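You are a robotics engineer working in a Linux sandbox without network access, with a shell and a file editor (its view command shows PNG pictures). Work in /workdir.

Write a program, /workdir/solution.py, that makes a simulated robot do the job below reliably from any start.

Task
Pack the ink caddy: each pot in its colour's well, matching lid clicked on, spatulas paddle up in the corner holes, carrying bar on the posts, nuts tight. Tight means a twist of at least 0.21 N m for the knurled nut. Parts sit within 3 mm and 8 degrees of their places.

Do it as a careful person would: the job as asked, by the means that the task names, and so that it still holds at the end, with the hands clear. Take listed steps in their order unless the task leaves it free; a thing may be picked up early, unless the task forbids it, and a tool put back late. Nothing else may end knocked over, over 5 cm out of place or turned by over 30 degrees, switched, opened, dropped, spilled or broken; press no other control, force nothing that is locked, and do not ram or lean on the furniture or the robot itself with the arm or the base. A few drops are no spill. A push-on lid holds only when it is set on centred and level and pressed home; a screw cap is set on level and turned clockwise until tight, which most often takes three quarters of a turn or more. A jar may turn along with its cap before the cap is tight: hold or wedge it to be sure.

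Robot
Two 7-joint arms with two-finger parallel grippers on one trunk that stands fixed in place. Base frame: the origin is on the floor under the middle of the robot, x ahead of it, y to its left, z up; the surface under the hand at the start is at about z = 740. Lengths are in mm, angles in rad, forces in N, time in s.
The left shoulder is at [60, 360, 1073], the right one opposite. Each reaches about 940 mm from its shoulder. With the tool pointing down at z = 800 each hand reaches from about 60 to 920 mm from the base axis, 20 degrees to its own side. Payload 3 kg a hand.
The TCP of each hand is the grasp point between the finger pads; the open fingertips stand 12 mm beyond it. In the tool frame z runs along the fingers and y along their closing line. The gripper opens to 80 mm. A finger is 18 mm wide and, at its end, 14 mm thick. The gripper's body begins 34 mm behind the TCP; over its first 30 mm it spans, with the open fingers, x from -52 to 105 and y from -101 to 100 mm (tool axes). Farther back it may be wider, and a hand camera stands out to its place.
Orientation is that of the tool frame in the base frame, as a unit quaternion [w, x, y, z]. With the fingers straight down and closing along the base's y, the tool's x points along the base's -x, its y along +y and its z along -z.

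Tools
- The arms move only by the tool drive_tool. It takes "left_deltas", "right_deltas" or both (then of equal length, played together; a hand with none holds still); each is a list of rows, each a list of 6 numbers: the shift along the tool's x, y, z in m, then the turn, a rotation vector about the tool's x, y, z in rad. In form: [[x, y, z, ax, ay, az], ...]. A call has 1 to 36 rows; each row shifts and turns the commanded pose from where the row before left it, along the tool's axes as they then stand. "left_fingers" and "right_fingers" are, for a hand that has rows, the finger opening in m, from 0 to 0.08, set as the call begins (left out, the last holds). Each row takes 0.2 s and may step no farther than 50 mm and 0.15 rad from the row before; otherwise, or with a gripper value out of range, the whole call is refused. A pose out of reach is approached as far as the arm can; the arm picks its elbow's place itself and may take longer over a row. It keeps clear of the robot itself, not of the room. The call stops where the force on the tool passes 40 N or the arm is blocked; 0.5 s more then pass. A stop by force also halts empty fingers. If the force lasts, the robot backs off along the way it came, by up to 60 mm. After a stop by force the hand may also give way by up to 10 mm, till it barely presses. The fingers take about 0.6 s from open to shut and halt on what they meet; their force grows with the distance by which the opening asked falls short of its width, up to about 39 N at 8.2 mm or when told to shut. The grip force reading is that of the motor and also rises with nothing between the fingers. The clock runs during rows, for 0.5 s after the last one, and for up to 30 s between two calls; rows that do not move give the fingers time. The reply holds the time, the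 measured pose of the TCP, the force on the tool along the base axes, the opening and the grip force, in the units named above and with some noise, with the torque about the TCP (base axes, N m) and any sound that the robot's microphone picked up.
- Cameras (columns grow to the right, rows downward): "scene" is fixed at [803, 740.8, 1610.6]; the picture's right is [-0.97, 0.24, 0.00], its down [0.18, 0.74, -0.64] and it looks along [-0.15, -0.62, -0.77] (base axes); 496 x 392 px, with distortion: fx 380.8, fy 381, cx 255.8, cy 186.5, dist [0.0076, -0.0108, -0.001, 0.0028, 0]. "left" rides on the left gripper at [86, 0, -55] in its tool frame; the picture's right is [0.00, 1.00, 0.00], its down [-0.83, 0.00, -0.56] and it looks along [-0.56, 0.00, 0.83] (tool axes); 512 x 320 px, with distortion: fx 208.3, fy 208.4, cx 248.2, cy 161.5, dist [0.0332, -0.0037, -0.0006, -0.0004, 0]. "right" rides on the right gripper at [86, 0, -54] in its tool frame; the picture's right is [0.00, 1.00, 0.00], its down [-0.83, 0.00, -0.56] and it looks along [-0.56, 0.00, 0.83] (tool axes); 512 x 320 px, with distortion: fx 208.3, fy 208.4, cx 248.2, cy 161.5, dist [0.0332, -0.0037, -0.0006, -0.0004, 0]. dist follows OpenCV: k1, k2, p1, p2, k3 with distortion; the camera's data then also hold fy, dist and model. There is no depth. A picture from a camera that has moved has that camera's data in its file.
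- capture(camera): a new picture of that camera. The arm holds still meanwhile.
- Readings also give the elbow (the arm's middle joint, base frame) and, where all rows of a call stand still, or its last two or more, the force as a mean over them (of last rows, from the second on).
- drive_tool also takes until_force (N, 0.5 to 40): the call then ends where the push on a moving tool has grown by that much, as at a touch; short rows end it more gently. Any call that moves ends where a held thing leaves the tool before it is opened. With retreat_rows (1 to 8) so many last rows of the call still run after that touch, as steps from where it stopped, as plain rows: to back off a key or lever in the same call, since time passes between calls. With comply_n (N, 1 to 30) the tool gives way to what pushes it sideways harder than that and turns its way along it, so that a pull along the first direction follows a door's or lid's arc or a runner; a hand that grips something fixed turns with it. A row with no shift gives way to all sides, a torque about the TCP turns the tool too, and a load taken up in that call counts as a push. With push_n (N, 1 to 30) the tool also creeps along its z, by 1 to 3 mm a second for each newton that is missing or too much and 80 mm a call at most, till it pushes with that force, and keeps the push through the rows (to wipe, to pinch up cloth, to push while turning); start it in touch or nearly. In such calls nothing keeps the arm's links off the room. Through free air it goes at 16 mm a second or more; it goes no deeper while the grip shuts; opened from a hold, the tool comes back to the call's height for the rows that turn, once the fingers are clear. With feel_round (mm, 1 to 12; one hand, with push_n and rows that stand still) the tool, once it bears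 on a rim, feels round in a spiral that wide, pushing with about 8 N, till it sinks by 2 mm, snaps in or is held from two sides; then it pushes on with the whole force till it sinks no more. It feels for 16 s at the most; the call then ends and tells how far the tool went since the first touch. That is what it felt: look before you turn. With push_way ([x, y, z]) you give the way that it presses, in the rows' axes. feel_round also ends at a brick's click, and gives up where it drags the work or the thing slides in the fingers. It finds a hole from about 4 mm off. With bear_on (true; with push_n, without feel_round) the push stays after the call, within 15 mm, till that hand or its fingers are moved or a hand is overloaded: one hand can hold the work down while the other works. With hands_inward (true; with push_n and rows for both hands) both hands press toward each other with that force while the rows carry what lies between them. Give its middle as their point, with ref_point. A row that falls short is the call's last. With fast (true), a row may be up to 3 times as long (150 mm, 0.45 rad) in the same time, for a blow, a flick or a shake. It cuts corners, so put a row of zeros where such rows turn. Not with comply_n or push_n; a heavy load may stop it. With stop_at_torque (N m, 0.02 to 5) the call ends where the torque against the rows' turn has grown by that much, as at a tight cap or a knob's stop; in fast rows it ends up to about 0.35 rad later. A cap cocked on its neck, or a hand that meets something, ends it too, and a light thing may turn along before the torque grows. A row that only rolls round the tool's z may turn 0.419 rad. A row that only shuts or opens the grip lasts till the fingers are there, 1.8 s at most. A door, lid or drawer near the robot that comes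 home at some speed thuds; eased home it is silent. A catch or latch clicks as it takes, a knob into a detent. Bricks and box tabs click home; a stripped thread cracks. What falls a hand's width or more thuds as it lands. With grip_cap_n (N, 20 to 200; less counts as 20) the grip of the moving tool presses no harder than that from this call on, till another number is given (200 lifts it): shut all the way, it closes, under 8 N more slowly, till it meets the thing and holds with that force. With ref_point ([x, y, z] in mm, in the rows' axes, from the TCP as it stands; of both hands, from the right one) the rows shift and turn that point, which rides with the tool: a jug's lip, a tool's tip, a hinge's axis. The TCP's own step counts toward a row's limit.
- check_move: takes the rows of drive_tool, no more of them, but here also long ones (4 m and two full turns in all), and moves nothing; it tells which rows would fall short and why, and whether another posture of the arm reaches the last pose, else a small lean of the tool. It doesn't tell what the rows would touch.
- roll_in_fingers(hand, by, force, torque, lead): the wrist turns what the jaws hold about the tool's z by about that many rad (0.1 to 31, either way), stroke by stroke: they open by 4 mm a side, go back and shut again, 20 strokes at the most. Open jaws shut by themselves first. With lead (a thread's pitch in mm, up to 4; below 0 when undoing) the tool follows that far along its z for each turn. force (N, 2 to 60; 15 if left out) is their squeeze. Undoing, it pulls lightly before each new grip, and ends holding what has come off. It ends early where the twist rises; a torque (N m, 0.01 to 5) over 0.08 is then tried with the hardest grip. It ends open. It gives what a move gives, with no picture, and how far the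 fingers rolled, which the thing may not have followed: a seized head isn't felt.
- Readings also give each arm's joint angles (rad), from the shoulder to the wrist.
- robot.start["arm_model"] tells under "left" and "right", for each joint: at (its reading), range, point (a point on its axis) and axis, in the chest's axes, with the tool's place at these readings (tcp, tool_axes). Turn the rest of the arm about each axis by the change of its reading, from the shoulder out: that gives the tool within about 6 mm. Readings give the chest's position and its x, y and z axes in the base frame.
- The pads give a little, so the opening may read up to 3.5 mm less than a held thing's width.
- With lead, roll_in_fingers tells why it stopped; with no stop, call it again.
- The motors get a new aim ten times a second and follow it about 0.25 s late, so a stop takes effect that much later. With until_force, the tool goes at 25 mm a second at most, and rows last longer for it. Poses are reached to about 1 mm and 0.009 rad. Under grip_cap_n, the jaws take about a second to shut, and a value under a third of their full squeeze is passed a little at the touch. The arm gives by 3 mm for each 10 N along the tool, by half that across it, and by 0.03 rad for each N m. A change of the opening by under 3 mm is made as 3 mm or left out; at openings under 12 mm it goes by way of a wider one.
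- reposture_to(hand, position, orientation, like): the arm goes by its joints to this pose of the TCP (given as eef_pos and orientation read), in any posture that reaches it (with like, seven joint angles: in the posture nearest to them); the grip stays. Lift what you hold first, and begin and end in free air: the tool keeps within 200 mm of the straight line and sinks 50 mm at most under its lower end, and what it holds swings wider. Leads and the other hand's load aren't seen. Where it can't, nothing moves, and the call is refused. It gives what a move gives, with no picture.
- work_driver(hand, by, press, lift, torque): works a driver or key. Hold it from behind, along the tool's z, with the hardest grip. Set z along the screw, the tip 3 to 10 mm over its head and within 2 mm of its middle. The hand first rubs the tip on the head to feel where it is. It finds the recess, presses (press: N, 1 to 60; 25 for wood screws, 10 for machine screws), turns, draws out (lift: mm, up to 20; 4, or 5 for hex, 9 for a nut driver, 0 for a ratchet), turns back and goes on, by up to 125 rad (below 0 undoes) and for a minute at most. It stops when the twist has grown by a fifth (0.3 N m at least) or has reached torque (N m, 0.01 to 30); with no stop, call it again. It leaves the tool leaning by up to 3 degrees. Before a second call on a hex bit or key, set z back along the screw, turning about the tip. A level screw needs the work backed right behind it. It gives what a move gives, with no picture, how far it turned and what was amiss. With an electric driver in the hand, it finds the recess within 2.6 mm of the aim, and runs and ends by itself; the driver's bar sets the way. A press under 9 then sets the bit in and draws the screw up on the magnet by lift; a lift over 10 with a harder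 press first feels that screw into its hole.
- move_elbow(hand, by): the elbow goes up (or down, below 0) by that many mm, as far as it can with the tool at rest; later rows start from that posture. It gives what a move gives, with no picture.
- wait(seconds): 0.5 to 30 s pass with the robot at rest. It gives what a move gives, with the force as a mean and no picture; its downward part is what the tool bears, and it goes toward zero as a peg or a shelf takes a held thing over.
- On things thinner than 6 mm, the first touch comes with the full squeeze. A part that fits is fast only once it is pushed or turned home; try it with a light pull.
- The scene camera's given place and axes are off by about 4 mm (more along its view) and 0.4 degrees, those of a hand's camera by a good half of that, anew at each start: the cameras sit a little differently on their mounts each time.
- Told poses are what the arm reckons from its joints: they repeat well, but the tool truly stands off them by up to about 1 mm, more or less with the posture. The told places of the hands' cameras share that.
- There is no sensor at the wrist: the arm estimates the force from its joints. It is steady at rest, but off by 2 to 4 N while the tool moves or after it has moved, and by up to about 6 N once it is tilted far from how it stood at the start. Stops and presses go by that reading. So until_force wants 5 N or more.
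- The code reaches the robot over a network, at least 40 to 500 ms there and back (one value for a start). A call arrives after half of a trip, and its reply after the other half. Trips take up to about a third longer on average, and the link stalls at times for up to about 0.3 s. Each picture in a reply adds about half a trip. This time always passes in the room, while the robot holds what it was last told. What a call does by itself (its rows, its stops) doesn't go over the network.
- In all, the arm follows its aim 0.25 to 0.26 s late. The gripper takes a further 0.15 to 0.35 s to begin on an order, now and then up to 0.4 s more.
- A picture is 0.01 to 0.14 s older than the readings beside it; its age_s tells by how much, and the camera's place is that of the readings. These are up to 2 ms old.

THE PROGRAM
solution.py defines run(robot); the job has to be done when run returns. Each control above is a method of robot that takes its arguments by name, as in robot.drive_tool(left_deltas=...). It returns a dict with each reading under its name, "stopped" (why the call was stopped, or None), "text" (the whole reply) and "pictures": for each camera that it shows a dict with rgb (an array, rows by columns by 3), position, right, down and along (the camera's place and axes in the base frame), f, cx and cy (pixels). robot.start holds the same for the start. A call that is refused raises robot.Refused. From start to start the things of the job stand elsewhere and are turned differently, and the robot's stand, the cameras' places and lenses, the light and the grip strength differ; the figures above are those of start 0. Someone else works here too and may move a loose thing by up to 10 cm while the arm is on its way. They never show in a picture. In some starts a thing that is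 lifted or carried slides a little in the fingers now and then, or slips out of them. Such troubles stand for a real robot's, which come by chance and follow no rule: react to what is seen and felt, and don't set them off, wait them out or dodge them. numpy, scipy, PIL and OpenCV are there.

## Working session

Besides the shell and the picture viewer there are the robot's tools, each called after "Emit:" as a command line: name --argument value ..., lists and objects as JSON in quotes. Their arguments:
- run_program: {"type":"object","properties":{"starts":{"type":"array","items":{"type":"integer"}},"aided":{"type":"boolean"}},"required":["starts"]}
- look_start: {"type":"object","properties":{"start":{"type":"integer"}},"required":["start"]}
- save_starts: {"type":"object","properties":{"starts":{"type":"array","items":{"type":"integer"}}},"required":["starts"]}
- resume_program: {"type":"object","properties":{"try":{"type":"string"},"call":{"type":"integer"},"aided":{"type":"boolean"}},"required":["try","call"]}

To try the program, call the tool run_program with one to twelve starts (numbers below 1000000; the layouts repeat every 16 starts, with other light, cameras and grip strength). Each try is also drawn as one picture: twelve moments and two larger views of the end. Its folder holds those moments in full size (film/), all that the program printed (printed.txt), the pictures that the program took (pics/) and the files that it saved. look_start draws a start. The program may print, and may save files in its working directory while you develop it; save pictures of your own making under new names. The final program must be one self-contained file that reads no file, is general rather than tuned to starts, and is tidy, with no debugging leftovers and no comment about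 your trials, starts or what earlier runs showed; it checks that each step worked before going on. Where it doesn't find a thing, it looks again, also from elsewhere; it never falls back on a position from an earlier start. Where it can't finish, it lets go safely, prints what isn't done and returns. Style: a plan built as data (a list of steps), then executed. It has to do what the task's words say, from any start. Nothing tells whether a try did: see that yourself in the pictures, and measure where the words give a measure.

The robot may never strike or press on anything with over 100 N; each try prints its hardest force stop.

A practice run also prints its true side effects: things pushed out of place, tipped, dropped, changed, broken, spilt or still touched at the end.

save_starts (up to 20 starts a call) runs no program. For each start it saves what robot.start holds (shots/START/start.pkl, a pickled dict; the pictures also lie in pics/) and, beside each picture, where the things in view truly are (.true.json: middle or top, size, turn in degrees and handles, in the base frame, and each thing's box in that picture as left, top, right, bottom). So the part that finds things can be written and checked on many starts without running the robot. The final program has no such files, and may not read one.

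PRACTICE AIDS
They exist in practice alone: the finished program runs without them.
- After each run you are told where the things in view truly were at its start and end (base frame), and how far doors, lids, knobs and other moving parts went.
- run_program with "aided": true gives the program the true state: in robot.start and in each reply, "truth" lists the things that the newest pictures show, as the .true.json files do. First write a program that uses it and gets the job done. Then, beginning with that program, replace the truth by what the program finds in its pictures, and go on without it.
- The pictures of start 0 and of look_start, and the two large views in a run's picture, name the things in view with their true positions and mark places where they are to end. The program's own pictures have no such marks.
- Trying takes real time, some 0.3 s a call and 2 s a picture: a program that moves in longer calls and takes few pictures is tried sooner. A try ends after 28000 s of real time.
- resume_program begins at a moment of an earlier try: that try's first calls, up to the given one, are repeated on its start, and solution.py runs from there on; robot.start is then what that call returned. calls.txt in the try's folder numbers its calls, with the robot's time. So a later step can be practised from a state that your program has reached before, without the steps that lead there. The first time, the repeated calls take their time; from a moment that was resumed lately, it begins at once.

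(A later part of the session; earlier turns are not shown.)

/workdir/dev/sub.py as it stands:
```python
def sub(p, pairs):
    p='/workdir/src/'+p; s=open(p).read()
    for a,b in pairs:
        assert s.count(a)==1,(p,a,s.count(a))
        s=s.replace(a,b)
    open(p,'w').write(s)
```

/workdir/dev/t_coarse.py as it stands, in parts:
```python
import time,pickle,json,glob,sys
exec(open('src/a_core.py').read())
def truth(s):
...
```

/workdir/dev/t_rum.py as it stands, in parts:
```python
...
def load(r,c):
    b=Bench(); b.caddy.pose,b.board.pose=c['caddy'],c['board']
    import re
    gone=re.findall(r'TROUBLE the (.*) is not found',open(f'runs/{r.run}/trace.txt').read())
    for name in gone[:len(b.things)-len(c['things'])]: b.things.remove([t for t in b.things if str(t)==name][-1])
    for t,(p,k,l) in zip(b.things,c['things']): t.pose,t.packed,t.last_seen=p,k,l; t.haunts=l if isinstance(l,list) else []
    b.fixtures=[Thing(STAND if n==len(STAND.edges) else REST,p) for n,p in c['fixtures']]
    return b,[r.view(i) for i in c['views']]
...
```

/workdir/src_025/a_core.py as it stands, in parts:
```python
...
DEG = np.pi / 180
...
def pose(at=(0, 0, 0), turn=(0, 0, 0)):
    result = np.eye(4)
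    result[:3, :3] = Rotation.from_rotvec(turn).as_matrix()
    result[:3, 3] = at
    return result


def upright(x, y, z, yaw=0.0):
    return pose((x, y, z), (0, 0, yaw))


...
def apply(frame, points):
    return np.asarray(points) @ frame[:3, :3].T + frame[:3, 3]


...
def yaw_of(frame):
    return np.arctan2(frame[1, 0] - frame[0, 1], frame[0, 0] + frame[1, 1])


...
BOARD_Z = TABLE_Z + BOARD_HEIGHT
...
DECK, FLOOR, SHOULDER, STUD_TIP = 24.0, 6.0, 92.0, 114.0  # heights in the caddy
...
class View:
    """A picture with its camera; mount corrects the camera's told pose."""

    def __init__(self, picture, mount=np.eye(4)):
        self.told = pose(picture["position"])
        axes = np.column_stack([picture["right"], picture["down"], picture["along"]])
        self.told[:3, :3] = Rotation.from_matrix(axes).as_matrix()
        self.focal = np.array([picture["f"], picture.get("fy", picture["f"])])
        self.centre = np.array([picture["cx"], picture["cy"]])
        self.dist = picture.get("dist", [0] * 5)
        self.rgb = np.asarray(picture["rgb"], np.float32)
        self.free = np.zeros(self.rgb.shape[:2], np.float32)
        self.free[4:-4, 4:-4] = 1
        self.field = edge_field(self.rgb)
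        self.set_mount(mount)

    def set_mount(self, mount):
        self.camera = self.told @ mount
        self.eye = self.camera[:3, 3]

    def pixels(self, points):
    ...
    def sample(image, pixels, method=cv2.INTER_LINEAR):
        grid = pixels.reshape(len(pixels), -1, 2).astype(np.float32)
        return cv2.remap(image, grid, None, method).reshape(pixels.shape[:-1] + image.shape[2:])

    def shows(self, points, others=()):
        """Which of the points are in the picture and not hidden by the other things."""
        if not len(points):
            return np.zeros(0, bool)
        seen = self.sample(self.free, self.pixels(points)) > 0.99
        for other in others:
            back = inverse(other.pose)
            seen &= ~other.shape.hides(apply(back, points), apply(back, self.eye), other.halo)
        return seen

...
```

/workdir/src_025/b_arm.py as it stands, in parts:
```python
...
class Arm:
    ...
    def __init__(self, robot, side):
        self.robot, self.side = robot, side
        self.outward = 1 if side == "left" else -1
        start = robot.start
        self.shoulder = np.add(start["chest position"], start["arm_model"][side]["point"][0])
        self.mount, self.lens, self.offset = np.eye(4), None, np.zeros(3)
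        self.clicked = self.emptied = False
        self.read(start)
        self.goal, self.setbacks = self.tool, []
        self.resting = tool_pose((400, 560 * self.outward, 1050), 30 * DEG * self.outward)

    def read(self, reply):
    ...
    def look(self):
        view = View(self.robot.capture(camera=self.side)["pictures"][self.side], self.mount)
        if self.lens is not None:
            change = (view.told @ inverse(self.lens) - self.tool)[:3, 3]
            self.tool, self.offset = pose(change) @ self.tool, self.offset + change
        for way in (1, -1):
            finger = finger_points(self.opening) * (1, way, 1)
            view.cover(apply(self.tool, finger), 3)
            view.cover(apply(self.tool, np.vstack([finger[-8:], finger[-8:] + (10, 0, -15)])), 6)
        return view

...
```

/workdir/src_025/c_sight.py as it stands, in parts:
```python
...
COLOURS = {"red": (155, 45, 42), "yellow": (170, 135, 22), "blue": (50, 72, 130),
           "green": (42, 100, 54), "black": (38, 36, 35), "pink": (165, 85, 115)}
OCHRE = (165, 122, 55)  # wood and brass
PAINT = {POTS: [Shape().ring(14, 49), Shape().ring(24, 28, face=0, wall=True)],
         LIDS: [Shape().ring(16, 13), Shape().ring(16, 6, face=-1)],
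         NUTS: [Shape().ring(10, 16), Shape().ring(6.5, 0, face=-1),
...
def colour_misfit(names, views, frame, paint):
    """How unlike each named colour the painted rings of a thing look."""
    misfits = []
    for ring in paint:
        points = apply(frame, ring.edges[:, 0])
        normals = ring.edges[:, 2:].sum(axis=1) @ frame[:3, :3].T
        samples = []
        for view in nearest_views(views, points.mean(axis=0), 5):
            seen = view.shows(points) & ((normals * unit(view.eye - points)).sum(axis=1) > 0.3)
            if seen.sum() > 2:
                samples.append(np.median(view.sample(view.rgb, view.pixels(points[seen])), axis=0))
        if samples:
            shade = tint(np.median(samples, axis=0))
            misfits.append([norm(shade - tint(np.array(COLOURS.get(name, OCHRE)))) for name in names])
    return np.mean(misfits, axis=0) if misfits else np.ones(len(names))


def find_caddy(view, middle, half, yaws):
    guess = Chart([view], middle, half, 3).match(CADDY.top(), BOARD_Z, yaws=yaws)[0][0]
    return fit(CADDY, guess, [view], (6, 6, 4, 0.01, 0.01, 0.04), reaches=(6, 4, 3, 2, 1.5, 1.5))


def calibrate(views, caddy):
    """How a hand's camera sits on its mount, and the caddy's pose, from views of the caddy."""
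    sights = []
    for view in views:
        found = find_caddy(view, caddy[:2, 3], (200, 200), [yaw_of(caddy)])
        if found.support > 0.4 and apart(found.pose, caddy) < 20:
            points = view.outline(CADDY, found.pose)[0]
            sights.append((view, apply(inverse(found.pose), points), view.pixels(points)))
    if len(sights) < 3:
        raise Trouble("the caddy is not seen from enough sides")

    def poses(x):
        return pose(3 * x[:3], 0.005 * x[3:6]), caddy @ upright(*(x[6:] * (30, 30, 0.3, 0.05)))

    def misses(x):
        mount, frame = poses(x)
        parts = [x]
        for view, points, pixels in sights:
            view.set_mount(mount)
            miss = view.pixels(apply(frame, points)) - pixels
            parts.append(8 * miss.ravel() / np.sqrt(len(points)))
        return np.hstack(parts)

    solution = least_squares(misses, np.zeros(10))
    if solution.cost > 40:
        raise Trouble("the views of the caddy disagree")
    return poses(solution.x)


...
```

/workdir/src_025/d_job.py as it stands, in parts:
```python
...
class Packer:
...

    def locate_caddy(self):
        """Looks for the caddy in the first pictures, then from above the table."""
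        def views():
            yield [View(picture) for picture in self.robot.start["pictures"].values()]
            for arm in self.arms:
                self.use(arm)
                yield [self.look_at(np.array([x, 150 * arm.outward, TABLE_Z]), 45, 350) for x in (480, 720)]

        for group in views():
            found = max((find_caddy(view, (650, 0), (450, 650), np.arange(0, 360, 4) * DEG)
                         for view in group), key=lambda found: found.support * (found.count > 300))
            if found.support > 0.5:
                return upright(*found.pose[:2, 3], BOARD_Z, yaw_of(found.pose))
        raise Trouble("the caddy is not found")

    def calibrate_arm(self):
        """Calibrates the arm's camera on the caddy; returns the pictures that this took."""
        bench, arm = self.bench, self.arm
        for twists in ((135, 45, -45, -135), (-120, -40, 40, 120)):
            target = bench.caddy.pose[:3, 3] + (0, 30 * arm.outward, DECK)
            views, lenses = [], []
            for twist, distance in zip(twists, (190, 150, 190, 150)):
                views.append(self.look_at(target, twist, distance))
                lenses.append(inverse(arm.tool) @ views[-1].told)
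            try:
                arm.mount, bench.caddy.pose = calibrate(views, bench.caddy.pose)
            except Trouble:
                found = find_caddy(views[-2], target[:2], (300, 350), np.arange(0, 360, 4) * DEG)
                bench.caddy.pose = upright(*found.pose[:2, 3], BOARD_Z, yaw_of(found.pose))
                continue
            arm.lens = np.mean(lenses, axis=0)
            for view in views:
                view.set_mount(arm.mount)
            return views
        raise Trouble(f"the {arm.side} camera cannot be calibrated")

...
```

```bash
cd /workdir && sed -n 370,710p src/d_job.py
```

```text
        if (turn > 0.4 or apart(tools[yaw], grasp.tool) > 12 or cost > grasp.cost + SQUEEZE_COST / 2
                or bench.missing()):
            return None
        return grasp._replace(way=(hold, yaw, *slant), tool=tools[yaw])

    def drag(self, thing):
        """Slides a low thing out of a tight spot; returns whether there was a way to do that."""
        drags = [] if thing.kind is POTS else [drag for drag in self.drags(thing) if drag.cost < SQUEEZE_COST]
        if not drags:
            return False
        _, arm, tool, shift = min(drags, key=lambda drag: drag.cost)
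        self.use(arm)
        arm.travel(raised(tool, 20), opening=0)
        arm.setbacks.append(tool)
        if arm.lower(30, step=3):
            arm.drive(pose(shift) @ arm.tool, step=5, push_n=10, push_way=(-tool[2, :3]).tolist())
            thing.pose = pose(shift) @ thing.pose
        arm.rise(TRAVEL_Z)
        thing.lose()
        return True

    def holds(self):
        return abs(self.arm.opening - self.width + 1) < 3.5 and not self.arm.emptied

    def pick(self, thing, grasp):
        arm, self.width = self.arm, grasp.way[0].width
        arm.move(backed(grasp.tool, LOOK_HEIGHT - 15), opening=loose(self.width))
        arm.drive(backed(grasp.tool, DRAW), grasp.tool, step=4.5, until_force=7)
        if arm.tool[2, 3] > grasp.tool[2, 3] + 3:
            raise Trouble(f"the hand met something above the {thing}")
        arm.shut()
        if not self.holds():
            thing.lose()
            raise Trouble(f"the fingers missed the {thing}")
        self.held, self.grip = thing, self.grip_from(arm.tool, thing, grasp.way)
        thing.packed = False
        thing.haunts.append(thing.pose)

    def carry(self, goal):
        """Takes the held thing to the goal, low and round what stands in the way."""
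        arm, terrain = self.arm, Terrain(self.bench, self.held)
        line = np.array([arm.tool[:2, 3], goal[:2, 3]])
        if self.held.kind is not BARS:
            line = terrain.route(*line, arm.shoulder)
        lengths = np.append(0, np.cumsum(norm(np.diff(line, axis=0), axis=1)))
        turn = 2 * norm(turn_of(inverse(arm.tool) @ arm.between(arm.tool, goal, [0.5])[0]))
        fractions = np.linspace(0, 1, 2 + int(max(lengths[-1] / 25, turn / 0.11)))
        path = arm.between(arm.tool, goal, fractions)
        for tool, fraction in zip(path, fractions):
            tool[:3, 3] = *(np.interp(fraction * lengths[-1], lengths, axis) for axis in line.T), 0
        load = np.vstack([apply(self.grip, self.held.shape.edges[:, 0]), hand_points(self.width)])
        heights = HEADROOM - terrain.gaps(np.array([apply(tool, load) for tool in path]))
        heights[-1] = max(heights[-1], goal[2, 3])
        heights[0] = max(heights[0], arm.tool[2, 3])
        rows_off = np.abs(np.subtract.outer(*[range(len(path))] * 2))
        heights = (heights - 30 * (rows_off - 1).clip(0)).max(axis=1)
        path = [raised(tool, height) for tool, height in zip(path, heights)]
        arm.move(path[0], step=30)
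        arm.expect_no(arm.follow(path[1:]))
        arm.move(goal, step=10, until_force=12)

    def aim(self, place, turn, probe):
        """Looks and corrects until the held thing hangs over its place, off it by the probe's shift."""
        arm, thing = self.arm, self.held
        for _ in range(4):
            view = arm.look()
            self.measure_grip(view)
            thing.pose = arm.tool @ self.grip
            if place.on and not self.bench.measure_caddy(view):
                raise Trouble("the caddy is not where it was")
            cost, turn = self.placing(arm, thing, self.grip, self.width, place._replace(turns=[(0, turn)]))
            if not np.isfinite(cost):
                raise Trouble(f"the {thing} has shifted too far in the fingers")
            shift = apply(upright(0, 0, 0, heading(arm.tool)), (*probe, place.entry + HOVER))
            hover = pose(shift) @ self.goal(thing, place, turn) @ inverse(self.grip)
            change = inverse(arm.tool) @ hover
            arm.move(hover, step=20)
            if norm(change[:3, 3]) < 5 and norm(turn_of(change)) < 0.05:
                return
        raise Trouble(f"the {thing} does not keep still in the fingers")

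    def insert(self, place):
        """Carries the held thing to a place and lowers it until it bears there; returns its pose."""
        arm, thing = self.arm, self.held
        cost, turn = self.placing(arm, thing, self.grip, self.width, place)
        if not np.isfinite(cost):
            raise Trouble(f"the {thing} cannot be set down as it is held")
        thing.haunts.append(self.goal(thing, place, turn))
        self.carry(raised(thing.haunts[-1] @ inverse(self.grip), place.entry + HOVER))
        allowed = min(place.entry / 2, 5) if place.entry else HOVER
        for probe in PROBES if place.entry else PROBES[:2]:
            self.aim(place, turn, probe)
            goal, hover = self.goal(thing, place, turn), arm.tool
            touched = arm.lower(place.entry + HOVER + 8, step=3)
            if not self.holds():
                raise Trouble(f"the {thing} has slipped out of the fingers")
            if place.entry and abs((arm.tool @ self.grip - goal)[2, 3]) > 1.5:
                self.measure_grip(arm.look())
            if touched and (arm.tool @ self.grip - goal)[2, 3] < allowed:
                return goal
            arm.move(raised(arm.tool, hover[2, 3] - arm.tool[2, 3]), step=20)
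        raise Trouble(f"the {thing} does not go into its place")

    def let_go(self, frame):
        thing, self.held = self.held, None
        thing.pose = frame
        self.arm.drive(opening=max(loose(self.width), self.arm.opening))
        self.arm.move(backed(self.arm.tool, DRAW), backed(self.arm.tool, LOOK_HEIGHT), within=15, step=25)

    def confirm(self, thing, place):
        """Looks whether a thing that was let go stands as it should."""
        bench, view = self.bench, self.arm.look()
        thing.packed = place.on is not None
        if thing.packed:
            bench.measure_caddy(view)
        goal = thing.pose
        guesses = [goal]
        if not thing.packed and tilt_of(goal) < 65 * DEG:
            guesses = [upright(*place.frame[:3, 3], yaw_of(goal))]
        found = bench.measure(thing, guesses, [view], 2.5 if thing.packed else 12.5)
        if found.support < (0.7 if thing.packed else 1) * thing.kind.sure:
            thing.lose()
            raise Trouble(f"the {thing} is not where it was let go")
        thing.pose = found.pose
        miss = (found.pose - goal)[:3, 3] / (6, 6, 3)
        if thing.packed and (norm(miss) > 1 or tilt_of(found.pose) > 8 * DEG):
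            thing.packed = False
            raise Trouble(f"the {thing} does not sit right")

    def set_down(self, place):
        thing = self.held
        self.let_go(self.insert(place))
        self.confirm(thing, place)

    def fetch(self, thing, place):
        """Gets a thing into a hand that can take it to the place, or to a free one if that is None.

        Where no grasp serves, it is first set down elsewhere, dragged, or gripped with the fingers
        squeezing by. Returns the place.
        """
        for count in range(8):
            self.hunt()
            choice = self.best_way(thing, place, SQUEEZE_COST)
            if not choice and count < 4 and self.drag(thing):
                continue
            choice = choice or self.best_way(thing, place, np.inf)
            if not choice:
                raise Trouble(f"the {thing} cannot be gripped where it is")
            grasp, target = self.approach(thing, choice[0]), choice[1]
            if grasp:
                self.pick(thing, grasp)
                if place is None or target is place:
                    return target
                self.set_down(target)
        raise Trouble(f"the {thing} cannot be fetched")

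    def recover(self):
        """After trouble: frees the hand, setting down what it holds, and lifts it clear."""
        arm, thing = self.arm, self.held
        arm.drive()
        if thing and self.holds():
            thing.pose = arm.tool @ self.grip
            places = [place for place in self.free_places(thing)
                      if self.placing(arm, thing, self.grip, self.width, place)[0] < SQUEEZE_COST]
            for place in places[:3]:
                with suppress(Trouble):
                    if self.held and self.holds():
                        return self.set_down(place)
        if self.held:
            if self.holds():
                arm.lower(arm.tool[2, 3] - TABLE_Z)
            self.held, thing.pose = None, arm.tool @ self.grip
            thing.lose()
        arm.drive(opening=max(arm.opening, self.width) + 5)
        arm.rise(TRAVEL_Z)
        arm.emptied = False

    # ------------------------------------------------------------ the steps

    def lay_aside(self, bar, _):
        """Moves the bar away from the caddy while the hand can still get at it."""
        self.hunt()
        if self.bench.caddy.distance(apply(bar.pose, BAR.edges[:, 0])).min() < 90:
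            self.seat(bar, None)

    def seat(self, thing, place):
        self.set_down(self.fetch(thing, place))

    def click_on(self, lid, place):
        """Sets a lid on its pot and presses it home with the shut fingers."""
        self.fetch(lid, place)
        arm = self.arm
        arm.clicked = False
        self.set_down(place)
        tools = presses(apply(lid.pose, (0, 0, 19)))
        costs = self.rate(arm, tools, 0, lid)
        for force in (30, 34):
            if not arm.clicked and costs.min() < SQUEEZE_COST:
                arm.shut()
                arm.travel(tools[costs.argmin()])
                arm.lower(35, force, step=2)
                arm.drive(raised(arm.tool, 50), step=25)
        if not arm.clicked:
            lid.packed = False
            raise Trouble(f"the {lid} does not click on")

    def spin(self, seated, by, **options):
        """Rolls a nut on its stud; as the hand drifts in that, it is then centred anew."""
        arm = self.arm
        turned, stop = arm.roll(by, lead=np.copysign(NUT_PITCH, by), **options)
        if arm.opening > self.width + 5:
            arm.move(tool_pose(seated[:3, 3] + 19 * UP, heading(arm.tool)), step=10)
        return turned, stop

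    def screw_on(self, nut, place):
        """Sets a nut on its stud and turns it down until it is tight."""
        self.fetch(nut, place)
        seated = raised(self.insert(place), NUT_SEAT - place.frame[2, 3])
        total, stop = 0, ""
        for _ in range(14):
            if not stop:
                turned, stop = self.spin(seated, 2 * np.pi, force=15, torque=0.3)
                total += turned
        if "nothing" in stop:
            raise Trouble("the nut has come off its stud")
        if "torque" not in stop or total * NUT_PITCH / (2 * np.pi) < 5:
            for _ in range(10):
                self.spin(seated, -2 * np.pi, force=30, torque=0.5)
                if self.holds():
                    raise Trouble("the nut does not run down its stud")
            self.let_go(seated)
            raise Impasse("a nut is stuck on its stud")
        self.spin(seated, 0.8, force=60, torque=0.4)
        self.let_go(seated)
        try:
            self.confirm(nut, place)
        except Trouble as trouble:
            raise Impasse(trouble) from None

    def straighten(self, spatula, place):
        """Stands a spatula upright again if it has come to lean in its hole, without twisting it."""
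        bench = self.bench
        if not spatula.packed:
            self.seat(spatula, place)
        for _ in range(3):
            views = self.look_round(middle_of(SPATULA, spatula.pose), (0, 90), 125)
            if not any([bench.measure_caddy(view) for view in views]):
                raise Trouble("the caddy is not where it was")
            goal = upright(*(place.on.pose @ place.frame)[:3, 3], yaw_of(spatula.pose))
            leans = [goal @ pose(turn=turn * DEG) for turn in lattice((4, 4), (4, 4), (0, 1))]
            found = max((bench.refine(spatula, lean, views) for lean in leans), key=by_support)
            if found.support < SPATULAS.sure:
                spatula.lose()
                raise Trouble("a spatula is no longer in its hole")
            if norm(apply(found.pose, 58 * UP) - apply(goal, 58 * UP)) < 2.3:
                return
            spatula.pose = found.pose @ upright(0, 0, 0, yaw_of(goal) - yaw_of(found.pose))
            choice = self.choose(spatula, [place], SQUEEZE_COST)
            grasp = choice and self.approach(spatula, choice[0])
            if not grasp:
                break
            self.pick(spatula, grasp)
            goal = upright(*goal[:3, 3], yaw_of(spatula.pose))
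            self.arm.move(goal @ inverse(self.grip), step=2)
            self.let_go(goal)
            self.confirm(spatula, place)
        raise Trouble("a spatula leans in its hole")

    def plan(self):
        """The job as a list of steps."""
        bench, caddy = self.bench, self.bench.caddy
        bar = bench.all_of(BARS)[0]
        pairs = sorted(zip(bench.all_of(POTS), bench.all_of(LIDS)),
                       key=lambda pair: apply(caddy.pose, (*self.wells[pair[0].colour], 0))[1])

        def socket(at, foot, mouth, turns=ANY_WAY, coaxial=False):
            return Place(caddy, pose((*at, foot)), mouth - foot, turns, coaxial)

        def paired(kind, seats):
            things, spots = bench.all_of(kind), apply(caddy.pose, [(*seat, 0) for seat in seats])
            ways = [[0 if thing.pose is None else norm(thing.pose[:3, 3] - spot) ** 2 for thing in things]
                    for spot in spots]
            order = sorted(zip(*linear_sum_assignment(ways)), key=lambda pair: spots[pair[0], 1])
            return [(things[j], seats[i]) for i, j in order]

        spatulas = [(spatula, socket(hole, FLOOR, DECK, LENGTHWISE_FIRST))
                    for spatula, hole in paired(SPATULAS, HOLES)]
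        return [
            Step(0, self.lay_aside, bar, None),
            *[Step(1, self.seat, pot, socket(self.wells[pot.colour], FLOOR, DECK)) for pot, _ in pairs],
            *[Step(2, self.click_on, lid, Place(pot, pose(LID_SEAT * UP), 8, ANY_WAY))
              for pot, lid in pairs[::-1]],
            *[Step(3, self.seat, *spatula) for spatula in spatulas],
            Step(4, self.seat, bar, socket((0, 0), SHOULDER, STUD_TIP, LENGTHWISE)),
            *[Step(5, self.screw_on, nut, socket(post, STUD_TIP - 3, STUD_TIP, coaxial=True))
              for nut, post in paired(NUTS, POSTS)[::-1]],
            *[Step(6, self.straighten, *spatula) for spatula in spatulas],
        ]

    def attempt(self, step):
        """Tries a step twice; returns the trouble if it fails both times."""
        for _ in range(2):
            try:
                return step.action(step.thing, step.place)
            except Trouble as error:
                trouble = error
                if not self.arm.emptied:
                    self.arm.setbacks.append(self.arm.goal)
                self.recover()
                self.follow_caddy()
        return trouble

    def execute(self, steps):
        """Does the steps stage by stage, coming back to those that failed."""
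        for stage in sorted({step.stage for step in steps}):
            pending = [step for step in steps if step.stage == stage]
            for _ in range(3):
                troubles = [self.attempt(step) for step in pending]
                pending = [step for step, trouble in zip(pending, troubles) if trouble]
            if pending and pending[0].place:
                raise next(filter(None, troubles))


def run(robot):
    packer = Packer(robot)
    try:
        packer.survey()
        packer.execute(packer.plan())
        print("The caddy is packed.")
    except (Trouble, Impasse, robot.Refused) as trouble:
        with suppress(robot.Refused):
            packer.recover()
        undone = [str(thing) for thing in packer.bench.things if not thing.packed]
        print(f"Not done, because {trouble}. Still to be packed: {', '.join(undone) or 'nothing'}.")
    packer.arm.rise(TRAVEL_Z + 80)
```

```bash
cd /workdir && ls dev && cat dev/build.sh dev/sub.py dev/t_col.py dev/t_stock.py dev/t_211.py dev/t_208.py; cat dev/lab.py; diff -r src src_025 && echo same
```

```text
ba.py
base0.py
build.sh
cal.pkl
cam.py
cams.py
col.pkl
cpics.py
crop.py
drops.py
ends.py
f.sh
found.pkl
he.pkl
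hook.py
joints.py
lab.py
mont.py
mounts.pkl
pics.py
replay.py
sect.py
shots.py
smoke.py
stats.py
sub.py
t_183.py
t_184.py
t_184b.py
t_196.py
t_208.py
t_211.py
t_b.py
t_bar.py
t_cad.py
t_cad2.py
t_cal.py
t_cal2.py
t_case.py
t_cmd.py
t_cmd2.py
t_coarse.py
t_col.py
t_col2.py
t_col3.py
t_dbg.py
t_det.py
t_det2.py
t_dims.py
t_dims2.py
t_flip.py
t_graze.py
t_lean.py
t_lying.py
t_nuts.py
t_och.py
t_pin.py
t_plan.py
t_reach.py
t_route.py
t_rule.py
t_rum.py
t_rum2.py
t_sp.py
t_sp2.py
t_sp3.py
t_stock.py
tags.py
tr.sh
views.pkl
x_survey.py
#!/bin/bash
# build.sh [skip tuple | final] [drop chances]
cd /workdir
cat src/[a-z]_*.py > solution.py
if [ "$1" != final ]; then echo "SKIP = ${1:-()}; DROPS = ${2:-None}" >> solution.py; cat dev/hook.py >> solution.py; fi
python3 -c "exec(open('solution.py').read())" && wc -l solution.py
def sub(p, pairs):
    p='/workdir/src/'+p; s=open(p).read()
    for a,b in pairs:
        assert s.count(a)==1,(p,a,s.count(a))
        s=s.replace(a,b)
    open(p,'w').write(s)
"""colour samples per true thing, ring and view -> dev/col.pkl"""
exec(open('dev/lab.py').read())
res=pickle.load(open('dev/cal.pkl','rb'))
def survey_of(run):
    s=int(run.split('start')[1]); st=Stub(pickle.load(open(f'shots/{s%16}/start.pkl','rb'))); vs=[]
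    for h,o in res[run].items():
        a=Arm(st,h); a.mount=o['mount']
        for k,i in enumerate(o['ids']):
            st.next={'pictures':{h:pic(run,i,h)}}; v=a.look(); v.i=i; v.side=h; v.k=k; vs.append(v)
    return s,vs
if __name__=='__main__':
  out={}
  for run,d in res.items():
    if len(d)<2: continue
    s,vs=survey_of(run); cad=d['right']['caddy']; refs={}
    for h in d:
        ring=apply(cad,Shape().box(100,167,1).edges[:,0]*(1,1,0)); deck=apply(cad,[(x,y,DECK) for x in (-80,-40,-20,20,40,80) for y in (-148,-122,122,148)])
        refs[h]={n:np.median(np.vstack([v.sample(v.rgb,v.pixels(p[v.shows(p)])) for v in vs if v.side==h and v.k<4]),axis=0) for n,p in (('board',ring),('deck',deck))}
    things=[]; seen=set()
    for t in truth(s):
        n=t['name']; kind=LIDS if n.endswith(' lid') else POTS if 'ink pot' in n else NUTS if 'nut' in n else SPATULAS if 'spatula' in n else None
        if not kind or t['centre'][2]>812: continue
        h={LIDS:6.5,POTS:25,NUTS:8,SPATULAS:58}[kind]; f=pose(np.subtract(t['centre'],(0,0,h))); rings=[]
        for ring in PAINT[kind]:
            pts=apply(f,ring.edges[:,0]); nr=ring.edges[:,2:].sum(axis=1); sm=[]
            for v in nearest_views(vs,pts.mean(axis=0),5):
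                ok=v.shows(pts)&((nr*unit(v.eye-pts)).sum(axis=1)>0.3)
                if ok.sum()>2: sm.append((v.side,np.median(v.sample(v.rgb,v.pixels(pts[ok])),axis=0)))
            if sm: rings.append(sm)
        things.append((kind.name,n.split()[0] if kind in (POTS,LIDS) else None,rings))
    out[run]=(refs,things)
  pickle.dump(out,open('dev/col.pkl','wb')); print(len(out))
exec(open('dev/lab.py').read())
for s in (6,9,10,14):
    views=survey_views(s); c=true_caddy(s); t0=time.time(); b=Bench(); b.caddy.pose=c; b.board.pose=c@pose((-10,0,-12)); tr=truth(s)
    b.take_stock(views,c[:2,3]-(40,0),(300,520)); out=[]
    for t in b.things:
        if t.pose is None: out.append(f'{t} MISSING'); continue
        ds=[norm(t.pose[:2,3]-q['centre'][:2]) for q in tr if t.kind.name in q['name'].split('pot spat')[-1]+' '+q['name'][4:]*('spat' in q['name']) and (t.colour or '') in q['name']]
        out.append(f"{str(t)[:10]} {min(ds):.1f}" if ds else f"{t} {t.pose[:3,3]} t{tilt_of(t.pose)/DEG:.0f}")
    print(s,round(time.time()-t0,1),' | '.join(out))
    b.check(views,c[:3,3],500); print('  lost',[str(t) for t in b.missing()], [[round(tilt_of(t.pose)/DEG,1),round(yaw_of(t.pose)/DEG)] for t in b.all_of(SPATULAS) if t.pose is not None])
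    print('  ',[list(COLOURS)[i] for i in linear_sum_assignment([colour_misfit(COLOURS,views,c@pose((*w,0)),WELL_PAINT) for w in WELLS])[1]])
exec(open('dev/lab.py').read())
def P(f): return f"[{f[0,3]:.1f} {f[1,3]:.1f} {f[2,3]:.1f} y{yaw_of(f)/DEG:.1f} t{tilt_of(f)/DEG:.1f}]"
c=Clean('025_start211'); vs=[c.view(i) for i in sorted(c.k) if i<=30]
for t in truth(211):
    if 'lid' in t['name'] or 'ink pot' in t['name']:
        kind=LIDS if 'lid' in t['name'] else POTS; f=pose((*t['centre'][:2],BOARD_Z))
        print(t['name'].ljust(16),colour_misfit(list(COLOURS),vs,f,PAINT[kind]))
f=pose((604,-217,BOARD_Z))
for v in vs+[c.view(i) for i in (38,40,321,323,325,373)]:
    pts=apply(f,PAINT[LIDS][0].edges[:,0])
    if v.shows(pts).all():
        s=np.median(v.sample(v.rgb,v.pixels(pts)),axis=0); ring=apply(f,Shape().ring(45,0).edges[:,0]); print(v.i,v.side,s,tint(s),'board',np.median(v.sample(v.rgb,v.pixels(ring)),axis=0))
print(tint(np.array(COLOURS['black'])),tint(np.array(COLOURS['blue'])))
exec(open('dev/lab.py').read())
def P(f): return f"[{f[0,3]:.1f} {f[1,3]:.1f} {f[2,3]:.1f} y{yaw_of(f)/DEG:.1f} t{tilt_of(f)/DEG:.1f}]"
run='025_start208'; start=pickle.load(open('shots/0/start.pkl','rb')); st=Stub(start); a=Arm(st,'right')
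print('true',P(true_caddy(208)))
for c in ('scene','left','right'):
    v=View(pic(run,0,c)); f=find_caddy(v,(650,0),(450,650),np.arange(0,360,4)*DEG); print(c,P(f.pose),round(f.support,2),f.count)
vs=[]
for i in (4,7,9,12,14,17,19,22):
    st.next={'pictures':{'right':pic(run,i,'right')}}; v=a.look(); v.i=i; vs.append(v)
    out=[]
    for yaw in (0,np.pi):
        f=find_caddy(v,true_caddy(208)[:2,3],(200,200),[yaw]); out.append(f"{P(f.pose)} s{f.support:.2f} n{f.count}")
    f=find_caddy(v,true_caddy(208)[:2,3],(300,350),np.arange(0,360,4)*DEG)
    print(i,*out,'| any',P(f.pose),round(f.support,2))
_ls=least_squares
def least_squares(f,x):
    s=_ls(f,x); print('cost',round(s.cost,1),'prior',round(.5*(s.x**2).sum(),1),'x',s.x); return s
for g in (vs[:4],vs[4:]):
    for v in g: v.set_mount(np.eye(4))
    for f in (pose((748.8,106.4,752)),pose((750.9,110.6,752)),upright(757.6,109.3,752,np.pi)):
        for v in g: v.set_mount(np.eye(4))
        try: m,c=calibrate(g,f); print('ok',P(c))
        except Trouble as e: print(e)
import time,pickle,json,glob,sys,os
for _f in sorted(glob.glob('src/[a-z]_*.py')): exec(compile(open(_f).read(),_f,'exec'))
np.set_printoptions(precision=2,suppress=True,linewidth=220)
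def truth(s):
    d={}
    for f in sorted(glob.glob(f'shots/{s%16}/pics/*.true.json')):
        for t in json.load(open(f))['things']: d[(t['name'],tuple(t['centre']))]=t
    return list(d.values())
def true_caddy(s):
    b=[t for t in truth(s) if 'bar' in t['name']][0]['centre']; return upright(b[0]-132,b[1],BOARD_Z)
class Stub:
    def __init__(s,start): s.start=start
    def capture(s,camera): return s.next
def load_views(run):
    log=pickle.load(open(f'runs/{run}/log.pkl','rb')); st=Stub(log[0][2]); arms={h:Arm(st,h) for h in('left','right')}; out=[]
    for i,(n,kw,r) in enumerate(log):
        if n=='capture' and kw['camera']!='scene':
            st.next=r; a=arms[kw['camera']]; v=a.look(); v.side=a.side; v.i=i; v.tool=a.tool; v.opening=a.opening; out.append(v)
        elif n not in('capture','check_move'):
            for a in arms.values(): a.read(r)
    return log,arms,out
def draw(view,items,scale=3,crop=None,others=(),size=None):
    """items: (shape,pose)"""
    im=view.rgb[...,::-1].astype(np.uint8)
    if crop is not None:
        c=view.pixels(np.array(crop[0],float)); h=crop[1]*view.focal[0]/max(30,((crop[0]-view.eye)@view.camera[:3,2])); scale=(size or 300)/(2*h); o=c-h; W=H=size or 300
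    else: o=np.zeros(2); H,W=[int(x*scale) for x in im.shape[:2]]
    M=np.array([[scale,0,-o[0]*scale],[0,scale,-o[1]*scale]]); im=cv2.warpAffine(im,M,(W,H),flags=cv2.INTER_CUBIC)
    for sh,fr in items:
        P,T=view.outline(sh,fr,others)
        if len(P):
            for u in (view.pixels(P)-o)*scale: cv2.circle(im,(int(u[0]*16),int(u[1]*16)),14,(255,255,0),-1,cv2.LINE_AA,4)
    cv2.putText(im,str(getattr(view,'i','')),(3,13),0,0.45,(0,255,255),1)
    return im
def sheet(ims,cols,name='view/a.png'):
    ims=list(ims)
    while len(ims)%cols: ims.append(np.zeros_like(ims[0]))
    cv2.imwrite(name,np.vstack([np.hstack(ims[i:i+cols]) for i in range(0,len(ims),cols)]))
def old_views(run):
    log=pickle.load(open(f'runs/{run}/log.pkl','rb')); st=Stub(pickle.load(open('shots/6/start.pkl','rb'))); arms={h:Arm(st,h) for h in('left','right')}; he=pickle.load(open('dev/he.pkl','rb')); out={}
    for h,d in (('left',he[:6]),('right',he[6:])): arms[h].mount=pose(d[:3],d[3:]/1000)
    for i,l in enumerate(log):
        if l['cam']=='scene': continue
        a=arms[l['cam']]; a.read(l); st.next=l; v=a.look(); v.side=a.side; v.i=i; v.tool=a.tool; v.opening=a.opening; v.tag=l['tag']; out[i]=v
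    return out
def survey_views(s):
    log,arms,views=load_views(f'008_start{s}')
    for v,(i,h,m) in zip(views,pickle.load(open('dev/mounts.pkl','rb'))[s]): v.set_mount(m)
    return views
def pic(run,i,cam):
    f=f'runs/{run}/pics/{i:03d}_{cam}'; d=json.load(open(f+'.json')); d['rgb']=cv2.imread(f+'.png')[...,::-1]; return d
def raw_views(run,s):
    """views from the pics folder alone, with mounts calibrated anew"""
    start=pickle.load(open(f'shots/{s%16}/start.pkl','rb')); st=Stub(start); arms={h:Arm(st,h) for h in('left','right')}
    fs=sorted((int(os.path.basename(f).split('_')[0]),f.split('_')[-1][:-4]) for f in glob.glob(f'runs/{run}/pics/*.png') if 'scene' not in f)
    fs=[f for f in fs if f[0]]
    def get(i,opening=80):
        h=dict(fs)[i]; a=arms[h]; a.opening=opening; st.next={'pictures':{h:pic(run,i,h)}}; v=a.look(); v.i=i; v.side=h; v.tool=a.tool; return v
    cad={}
    for h,a in arms.items():
        a.mount,cad[h]=calibrate([get(i) for i,c in [f for f in fs if f[1]==h][:4]],true_caddy(s))
    return get,fs,cad
class Run:
    """a logged run: r.view(call) gives the calibrated View of that capture"""
    def __init__(s,run):
        s.run=run; s.log=pickle.load(open(f'runs/{run}/log.pkl','rb')); s.n=int(run.split('start')[1])
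        fs=sorted((int(os.path.basename(f).split('_')[0]),f) for f in glob.glob(f'runs/{run}/pics/*.png'))
        caps=[i for i,l in enumerate(s.log) if l[0]=='capture']; s.files=dict(zip(caps,[f for k,f in fs if k]))
        for c,p in s.log[0][2]['pictures'].items(): p['rgb']=cv2.imread(f'runs/{run}/pics/000_{c}.png')[...,::-1]
        s.stub=Stub(s.log[0][2]); s.arms={h:Arm(s.stub,h) for h in('left','right')}; s.caddy={}
        for h,a in s.arms.items():
            try: a.mount,s.caddy[h]=calibrate([s.view(i) for i in caps if s.log[i][1]['camera']==h and i<40][:4],true_caddy(s.n))
            except Trouble: pass
    def reply(s,i):
        n,kw,r=s.log[i]
        if n=='capture': r['pictures'][kw['camera']]['rgb']=cv2.imread(s.files[i])[...,::-1]
        return r
    def view(s,i):
        h=s.log[i][1]['camera']; a=s.arms[h]; j=max(k for k in range(i) if s.log[k][0] not in('capture','check_move')); a.read(s.log[j][2])
        s.stub.next=s.reply(i); v=a.look(); v.i=i; v.side=h; v.tool=a.tool; v.opening=a.opening; return v
class Clean:
    """a run without log: c.view(call, opening)"""
    def __init__(s,run):
        s.n=int(run.split('start')[1]); s.get,fs,s.caddy=raw_views(run,s.n)
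        caps=[int(l.split()[0]) for l in open(f'runs/{run}/calls.txt') if l.split()[-1]=='capture']; s.k=dict(zip(caps,[k for k,h in fs]))
    def view(s,i,opening=80):
        v=s.get(s.k[i],opening); v.i=i; return v
same
```

```bash
cd /workdir && cat > /tmp/e1.py <<'EOF'
exec(open('/workdir/dev/sub.py').read())
sub('a_core.py',[
('''    """A picture with its camera; mount corrects the camera's told pose."""

    def __init__(self, picture, mount=np.eye(4)):
''','''    """A picture with its camera; mount corrects the camera's told pose, and balance its colours."""

    def __init__(self, picture, mount=np.eye(4), balance=1.0):
'''),
('''        self.rgb = np.asarray(picture["rgb"], np.float32)
''','''        self.rgb, self.balance = np.asarray(picture["rgb"], np.float32), balance
'''),
('''    def shows(self, points, others=()):
''','''    def colours(self, points):
        return self.sample(self.rgb, self.pixels(points)) * self.balance

    def shows(self, points, others=()):
'''),
])
sub('b_arm.py',[
('''        self.mount, self.lens, self.offset = np.eye(4), None, np.zeros(3)
''','''        self.mount, self.balance, self.lens, self.offset = np.eye(4), 1.0, None, np.zeros(3)
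'''),
('''["pictures"][self.side], self.mount)''','''["pictures"][self.side], self.mount, self.balance)'''),
])
sub('c_sight.py',[
('"black": (38, 36, 35)','"black": (39, 38, 38)'),
('''OCHRE = (165, 122, 55)  # wood and brass
''','''OCHRE = (165, 122, 55)  # wood and brass
DECK_HUE = np.array([1.33, 0.94, 0.73])  # the caddy's red, green and blue over their mean
'''),
('''np.median(view.sample(view.rgb, view.pixels(points[seen])), axis=0)''','''np.median(view.colours(points[seen]), axis=0)'''),
('''def find_caddy(view, middle, half, yaws):
''','''def white_balance(views, caddy):
    """The factors that undo a camera's colour cast, from its views of the caddy's bare deck."""
    points = apply(caddy, list(product((-80, -40, -20, 20, 40, 80), (-148, -122, 122, 148), [DECK])))
    colour = np.median(np.vstack([view.colours(points)[view.shows(points)] for view in views]), axis=0)
    return np.clip(DECK_HUE * colour.mean() / (colour + 0.1), 0.85, 1.18)


def find_caddy(view, middle, half, yaws):
'''),
('solution.cost > 40','solution.cost > 200'),
])
sub('d_job.py',[
('''                found = find_caddy(views[-2], target[:2], (300, 350), np.arange(0, 360, 4) * DEG)
                bench.caddy.pose = upright(*found.pose[:2, 3], BOARD_Z, yaw_of(found.pose))
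                continue
            arm.lens = np.mean(lenses, axis=0)
            for view in views:
                view.set_mount(arm.mount)
''','''                bench.caddy.pose = self.locate_caddy([views])
                continue
            arm.lens, arm.balance = np.mean(lenses, axis=0), white_balance(views, bench.caddy.pose)
            for view in views:
                view.set_mount(arm.mount)
                view.balance = arm.balance
'''),
('''    def locate_caddy(self):
        """Looks for the caddy in the first pictures, then from above the table."""
        def views():
            yield [View(picture) for picture in self.robot.start["pictures"].values()]
''','''    def locate_caddy(self, at_hand):
        """Looks for the caddy in the pictures at hand, then from above the table."""
        def views():
            yield at_hand
'''),
])
EOF
sed -n 345,385p src/a_core.py; cat dev/t_col3.py | head -40; cat dev/x_survey.py | head -30
```

```text
    leeway says how far it may be expected to shift along and turn about the axes.
    """
    axes = pose(guess[:3, 3]) if axes is None else axes
    leeway, change = np.array(leeway, float), np.zeros(6)
    frame, agreement = guess, np.zeros(0)
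    for reach in reaches:
        rows, offsets, weights = [], [], []
        for view in views:
            points, tangents = view.outline(shape, frame, others)
            if len(points) < 6:
                continue
            normal, offset, clear = view.find_edges(points, tangents, reach)
            moved = view.pixels(points[:, None] + 0.1 * axes[:3, :3].T) - view.pixels(points)[:, None]
            slope = np.einsum("ijk,ik->ij", moved, normal) / 0.1
            rows.append(np.hstack([slope, np.cross(apply(inverse(axes), points), slope)]) * leeway)
            offsets.append(offset)
            weights.append(clear)
        if not rows:
            return Fit(guess, 0.0, 0)
        rows, offsets, weights = np.vstack(rows), np.hstack(offsets), np.hstack(weights)
        step = np.zeros(6)
        for width in (0.7, 0.5, 0.35, 0.3):
            trust = weights / (1 + ((offsets - rows @ step) / (width * reach)) ** 2) ** 2
            step = np.linalg.solve(rows.T * trust @ rows + np.eye(6), rows.T * trust @ offsets - change)
        change += step
        frame = axes @ pose(*np.split(change * leeway, 2)) @ inverse(axes) @ guess
        agreement = weights * np.exp(-0.5 * ((offsets - rows @ step) / 0.7) ** 2)
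    return Fit(frame, agreement.sum() / (len(agreement) + 4), len(agreement))


def lattice(*spans):
    """All shifts along x, y and z, each given as (how far, in what steps)."""
    ticks = [np.arange(-far, far + 0.01, step) for far, step in spans]
    return np.stack(np.meshgrid(*ticks), axis=-1).reshape(-1, 3)


def search(shape, guesses, shifts, views, others=(), count=2):
    """The shifted guesses that agree best with the pictures' edges."""
    ranked = []
    for guess in guesses:
exec(open('dev/t_col2.py').read().replace("__name__=='__main__'","False").replace("(None,'left','right')","(None,)"))
COLOURS['black']=(39,38,38)
study('none',None,.1,4); study('deck wb','deck',.1,4); study('deck wb','deck',.15,6)


def run(robot):
    arms = [Arm(robot, s) for s in ('left', 'right')]
    found = []
    for p in robot.start['pictures'].values():
        v = View(p)
        found.append(Chart([v], (650, 0), (450, 650), 3).match(CADDY.top(), BOARD_Z, 1, np.arange(-88, 90, 4) * DEG)[0] + (v,))
    g, _, v = max(found, key=lambda f: f[1])
    caddy = fit(CADDY, g, [v], (10, 10, 0, 0, 0, .1)).pose
    print(caddy)
    for arm, other in (arms[::-1], arms):
        other.park()
        o = arm.outward
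        for at, tw, d in (((0, 30*o), 135, 190), ((0, 30*o), 45, 140), ((0, 30*o), -45, 200), ((0, 30*o), -135, 150),
                          ((0, 330*o), -60, 240), ((0, 330*o), 45, 240), ((-200, 100*o), 120, 230)):
            arm.travel(arm.viewpoint(apply(caddy, (*at, DECK)), tw * DEG * o, d))
            arm.look()
    robot.capture(camera='scene')
```

```bash
cd /workdir && python3 - <<'EOF'
s=open('/tmp/e1.py').read()
i=s.index("sub('d_job.py'")
s=s[:i]+'''sub('d_job.py',[
("""                found = find_caddy(views[-2], target[:2], (300, 350), np.arange(0, 360, 4) * DEG)
                bench.caddy.pose = upright(*found.pose[:2, 3], BOARD_Z, yaw_of(found.pose))
                continue
            arm.lens = np.mean(lenses, axis=0)
            for view in views:
                view.set_mount(arm.mount)
""","""                bench.caddy.pose = sight_caddy(views, target[:2], (300, 350)).pose
                continue
            arm.lens, arm.balance = np.mean(lenses, axis=0), white_balance(views, bench.caddy.pose)
            for view in views:
                view.set_mount(arm.mount)
                view.balance = arm.balance
"""),
("""            found = max((find_caddy(view, (650, 0), (450, 650), np.arange(0, 360, 4) * DEG)
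                         for view in group), key=lambda found: found.support * (found.count > 300))
            if found.support > 0.5:
                return upright(*found.pose[:2, 3], BOARD_Z, yaw_of(found.pose))
""","""            found = sight_caddy(group, (650, 0), (450, 650))
            if found.support > 0.5:
                return found.pose
"""),
])
sub('c_sight.py',[
("""def calibrate(views, caddy):
""",\'\'\'def sight_caddy(views, middle, half):
    """The best fit of the caddy in any one of the views, however it is turned."""
    found = max((find_caddy(view, middle, half, np.arange(0, 360, 4) * DEG) for view in views),
                key=lambda found: found.support * (found.count > 300))
    return found._replace(pose=upright(*found.pose[:2, 3], BOARD_Z, yaw_of(found.pose)))


def calibrate(views, caddy):
\'\'\'),
])
'''
exec(s)
EOF
diff -r src src_025; dev/build.sh final; awk 'length>110' solution.py; python3 -c "
import pickle;r=pickle.load(open('dev/cal.pkl','rb'));print(len(r));k=list(r)[-1];print(k,{h:{a:b for a,b in o.items() if a in('ids',)} for h,o in r[k].items()}, r[k]['right'].keys())"; cat dev/t_cal2.py | head -40
```

```text
diff -r src/a_core.py src_025/a_core.py
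246c246
<     """A picture with its camera; mount corrects the camera's told pose, and balance its colours."""
---
>     """A picture with its camera; mount corrects the camera's told pose."""
248c248
<     def __init__(self, picture, mount=np.eye(4), balance=1.0):
---
>     def __init__(self, picture, mount=np.eye(4)):
255c255
<         self.rgb, self.balance = np.asarray(picture["rgb"], np.float32), balance
---
>         self.rgb = np.asarray(picture["rgb"], np.float32)
286,288d285
< 
<     def colours(self, points):
<         return self.sample(self.rgb, self.pixels(points)) * self.balance
diff -r src/b_arm.py src_025/b_arm.py
81c81
<         self.mount, self.balance, self.lens, self.offset = np.eye(4), 1.0, None, np.zeros(3)
---
>         self.mount, self.lens, self.offset = np.eye(4), None, np.zeros(3)
97c97
<         view = View(self.robot.capture(camera=self.side)["pictures"][self.side], self.mount, self.balance)
---
>         view = View(self.robot.capture(camera=self.side)["pictures"][self.side], self.mount)
diff -r src/c_sight.py src_025/c_sight.py
25c25
<            "green": (42, 100, 54), "black": (39, 38, 38), "pink": (165, 85, 115)}
---
>            "green": (42, 100, 54), "black": (38, 36, 35), "pink": (165, 85, 115)}
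27d26
< DECK_HUE = np.array([1.33, 0.94, 0.73])  # the caddy's red, green and blue over their mean
129c128
<                 samples.append(np.median(view.colours(points[seen]), axis=0))
---
>                 samples.append(np.median(view.sample(view.rgb, view.pixels(points[seen])), axis=0))
136,142d134
< def white_balance(views, caddy):
<     """The factors that undo a camera's colour cast, from its views of the caddy's bare deck."""
<     points = apply(caddy, list(product((-80, -40, -20, 20, 40, 80), (-148, -122, 122, 148), [DECK])))
<     colour = np.median(np.vstack([view.colours(points)[view.shows(points)] for view in views]), axis=0)
<     return np.clip(DECK_HUE * colour.mean() / (colour + 0.1), 0.85, 1.18)
< 
< 
148,154d139
< def sight_caddy(views, middle, half):
<     """The best fit of the caddy in any one of the views, however it is turned."""
<     found = max((find_caddy(view, middle, half, np.arange(0, 360, 4) * DEG) for view in views),
<                 key=lambda found: found.support * (found.count > 300))
<     return found._replace(pose=upright(*found.pose[:2, 3], BOARD_Z, yaw_of(found.pose)))
< 
< 
179c164
<     if solution.cost > 200:
---
>     if solution.cost > 40:
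diff -r src/d_job.py src_025/d_job.py
65c65,66
<             found = sight_caddy(group, (650, 0), (450, 650))
---
>             found = max((find_caddy(view, (650, 0), (450, 650), np.arange(0, 360, 4) * DEG)
>                          for view in group), key=lambda found: found.support * (found.count > 300))
67c68
<                 return found.pose
---
>                 return upright(*found.pose[:2, 3], BOARD_Z, yaw_of(found.pose))
82c83,84
<                 bench.caddy.pose = sight_caddy(views, target[:2], (300, 350)).pose
---
>                 found = find_caddy(views[-2], target[:2], (300, 350), np.arange(0, 360, 4) * DEG)
>                 bench.caddy.pose = upright(*found.pose[:2, 3], BOARD_Z, yaw_of(found.pose))
84c86
<             arm.lens, arm.balance = np.mean(lenses, axis=0), white_balance(views, bench.caddy.pose)
---
>             arm.lens = np.mean(lenses, axis=0)
87d88
<                 view.balance = arm.balance
1856 solution.py
116
025_start214 {'right': {'ids': [4, 7, 9, 12, 14, 17, 19]}, 'left': {'ids': [23, 26, 28, 31, 33, 36, 38]}} dict_keys(['cost', 'x', 'mount', 'caddy', 'ids', 'flip'])
exec(open('dev/lab.py').read())
res=pickle.load(open('dev/cal.pkl','rb'))
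def go(run,h,ids=None):
    s=int(run.split('start')[1]); st=Stub(pickle.load(open(f'shots/{s%16}/start.pkl','rb'))); a=Arm(st,h); caddy=true_caddy(s); S=[]
    for i in ids or res[run][h]['ids'][:4]:
        p=pic(run,i,h); st.next={'pictures':{h:p}}; v=a.look(); f=find_caddy(v,caddy[:2,3],(200,200),[0.]); pts=v.outline(CADDY,f.pose)[0]
        S.append((v,apply(inverse(f.pose),pts),v.pixels(pts),v.focal.copy())); print('   ',i,f.pose[:3,3]-caddy[:3,3],turn_of(f.pose)/DEG,round(f.support,2),f.count,p.get('age_s'))
    for name,w in (('base',(0.3,0,0)),('z',(3,0,0)),('tilt',(.3,.02,0)),('focal',(.3,0,.02))):
        def misses(x,per=False):
            m=pose(3*x[:3],.005*x[3:6]); fr=caddy@pose(x[6:9]*(30,30,w[0]),x[9:12]*(w[1],w[1],.05)); parts=[x]
            for v,P,U,f0 in S:
                v.set_mount(m); v.focal=f0*(1+w[2]*x[12]); parts.append(8*(v.pixels(apply(fr,P))-U).ravel()/np.sqrt(len(P)))
            return [norm(p)/8 for p in parts[1:]] if per else np.hstack(parts)
        so=least_squares(misses,np.zeros(13)); print(run,h,name,round(so.cost,1),np.array(misses(so.x,True)),so.x[:6])
go('025_start208','right'); go('025_start208','right',[14,17,19,22]); go('014_start123','right'); go('011_start106','right'); go('014_start122','left'); go('020_start178','left')
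```

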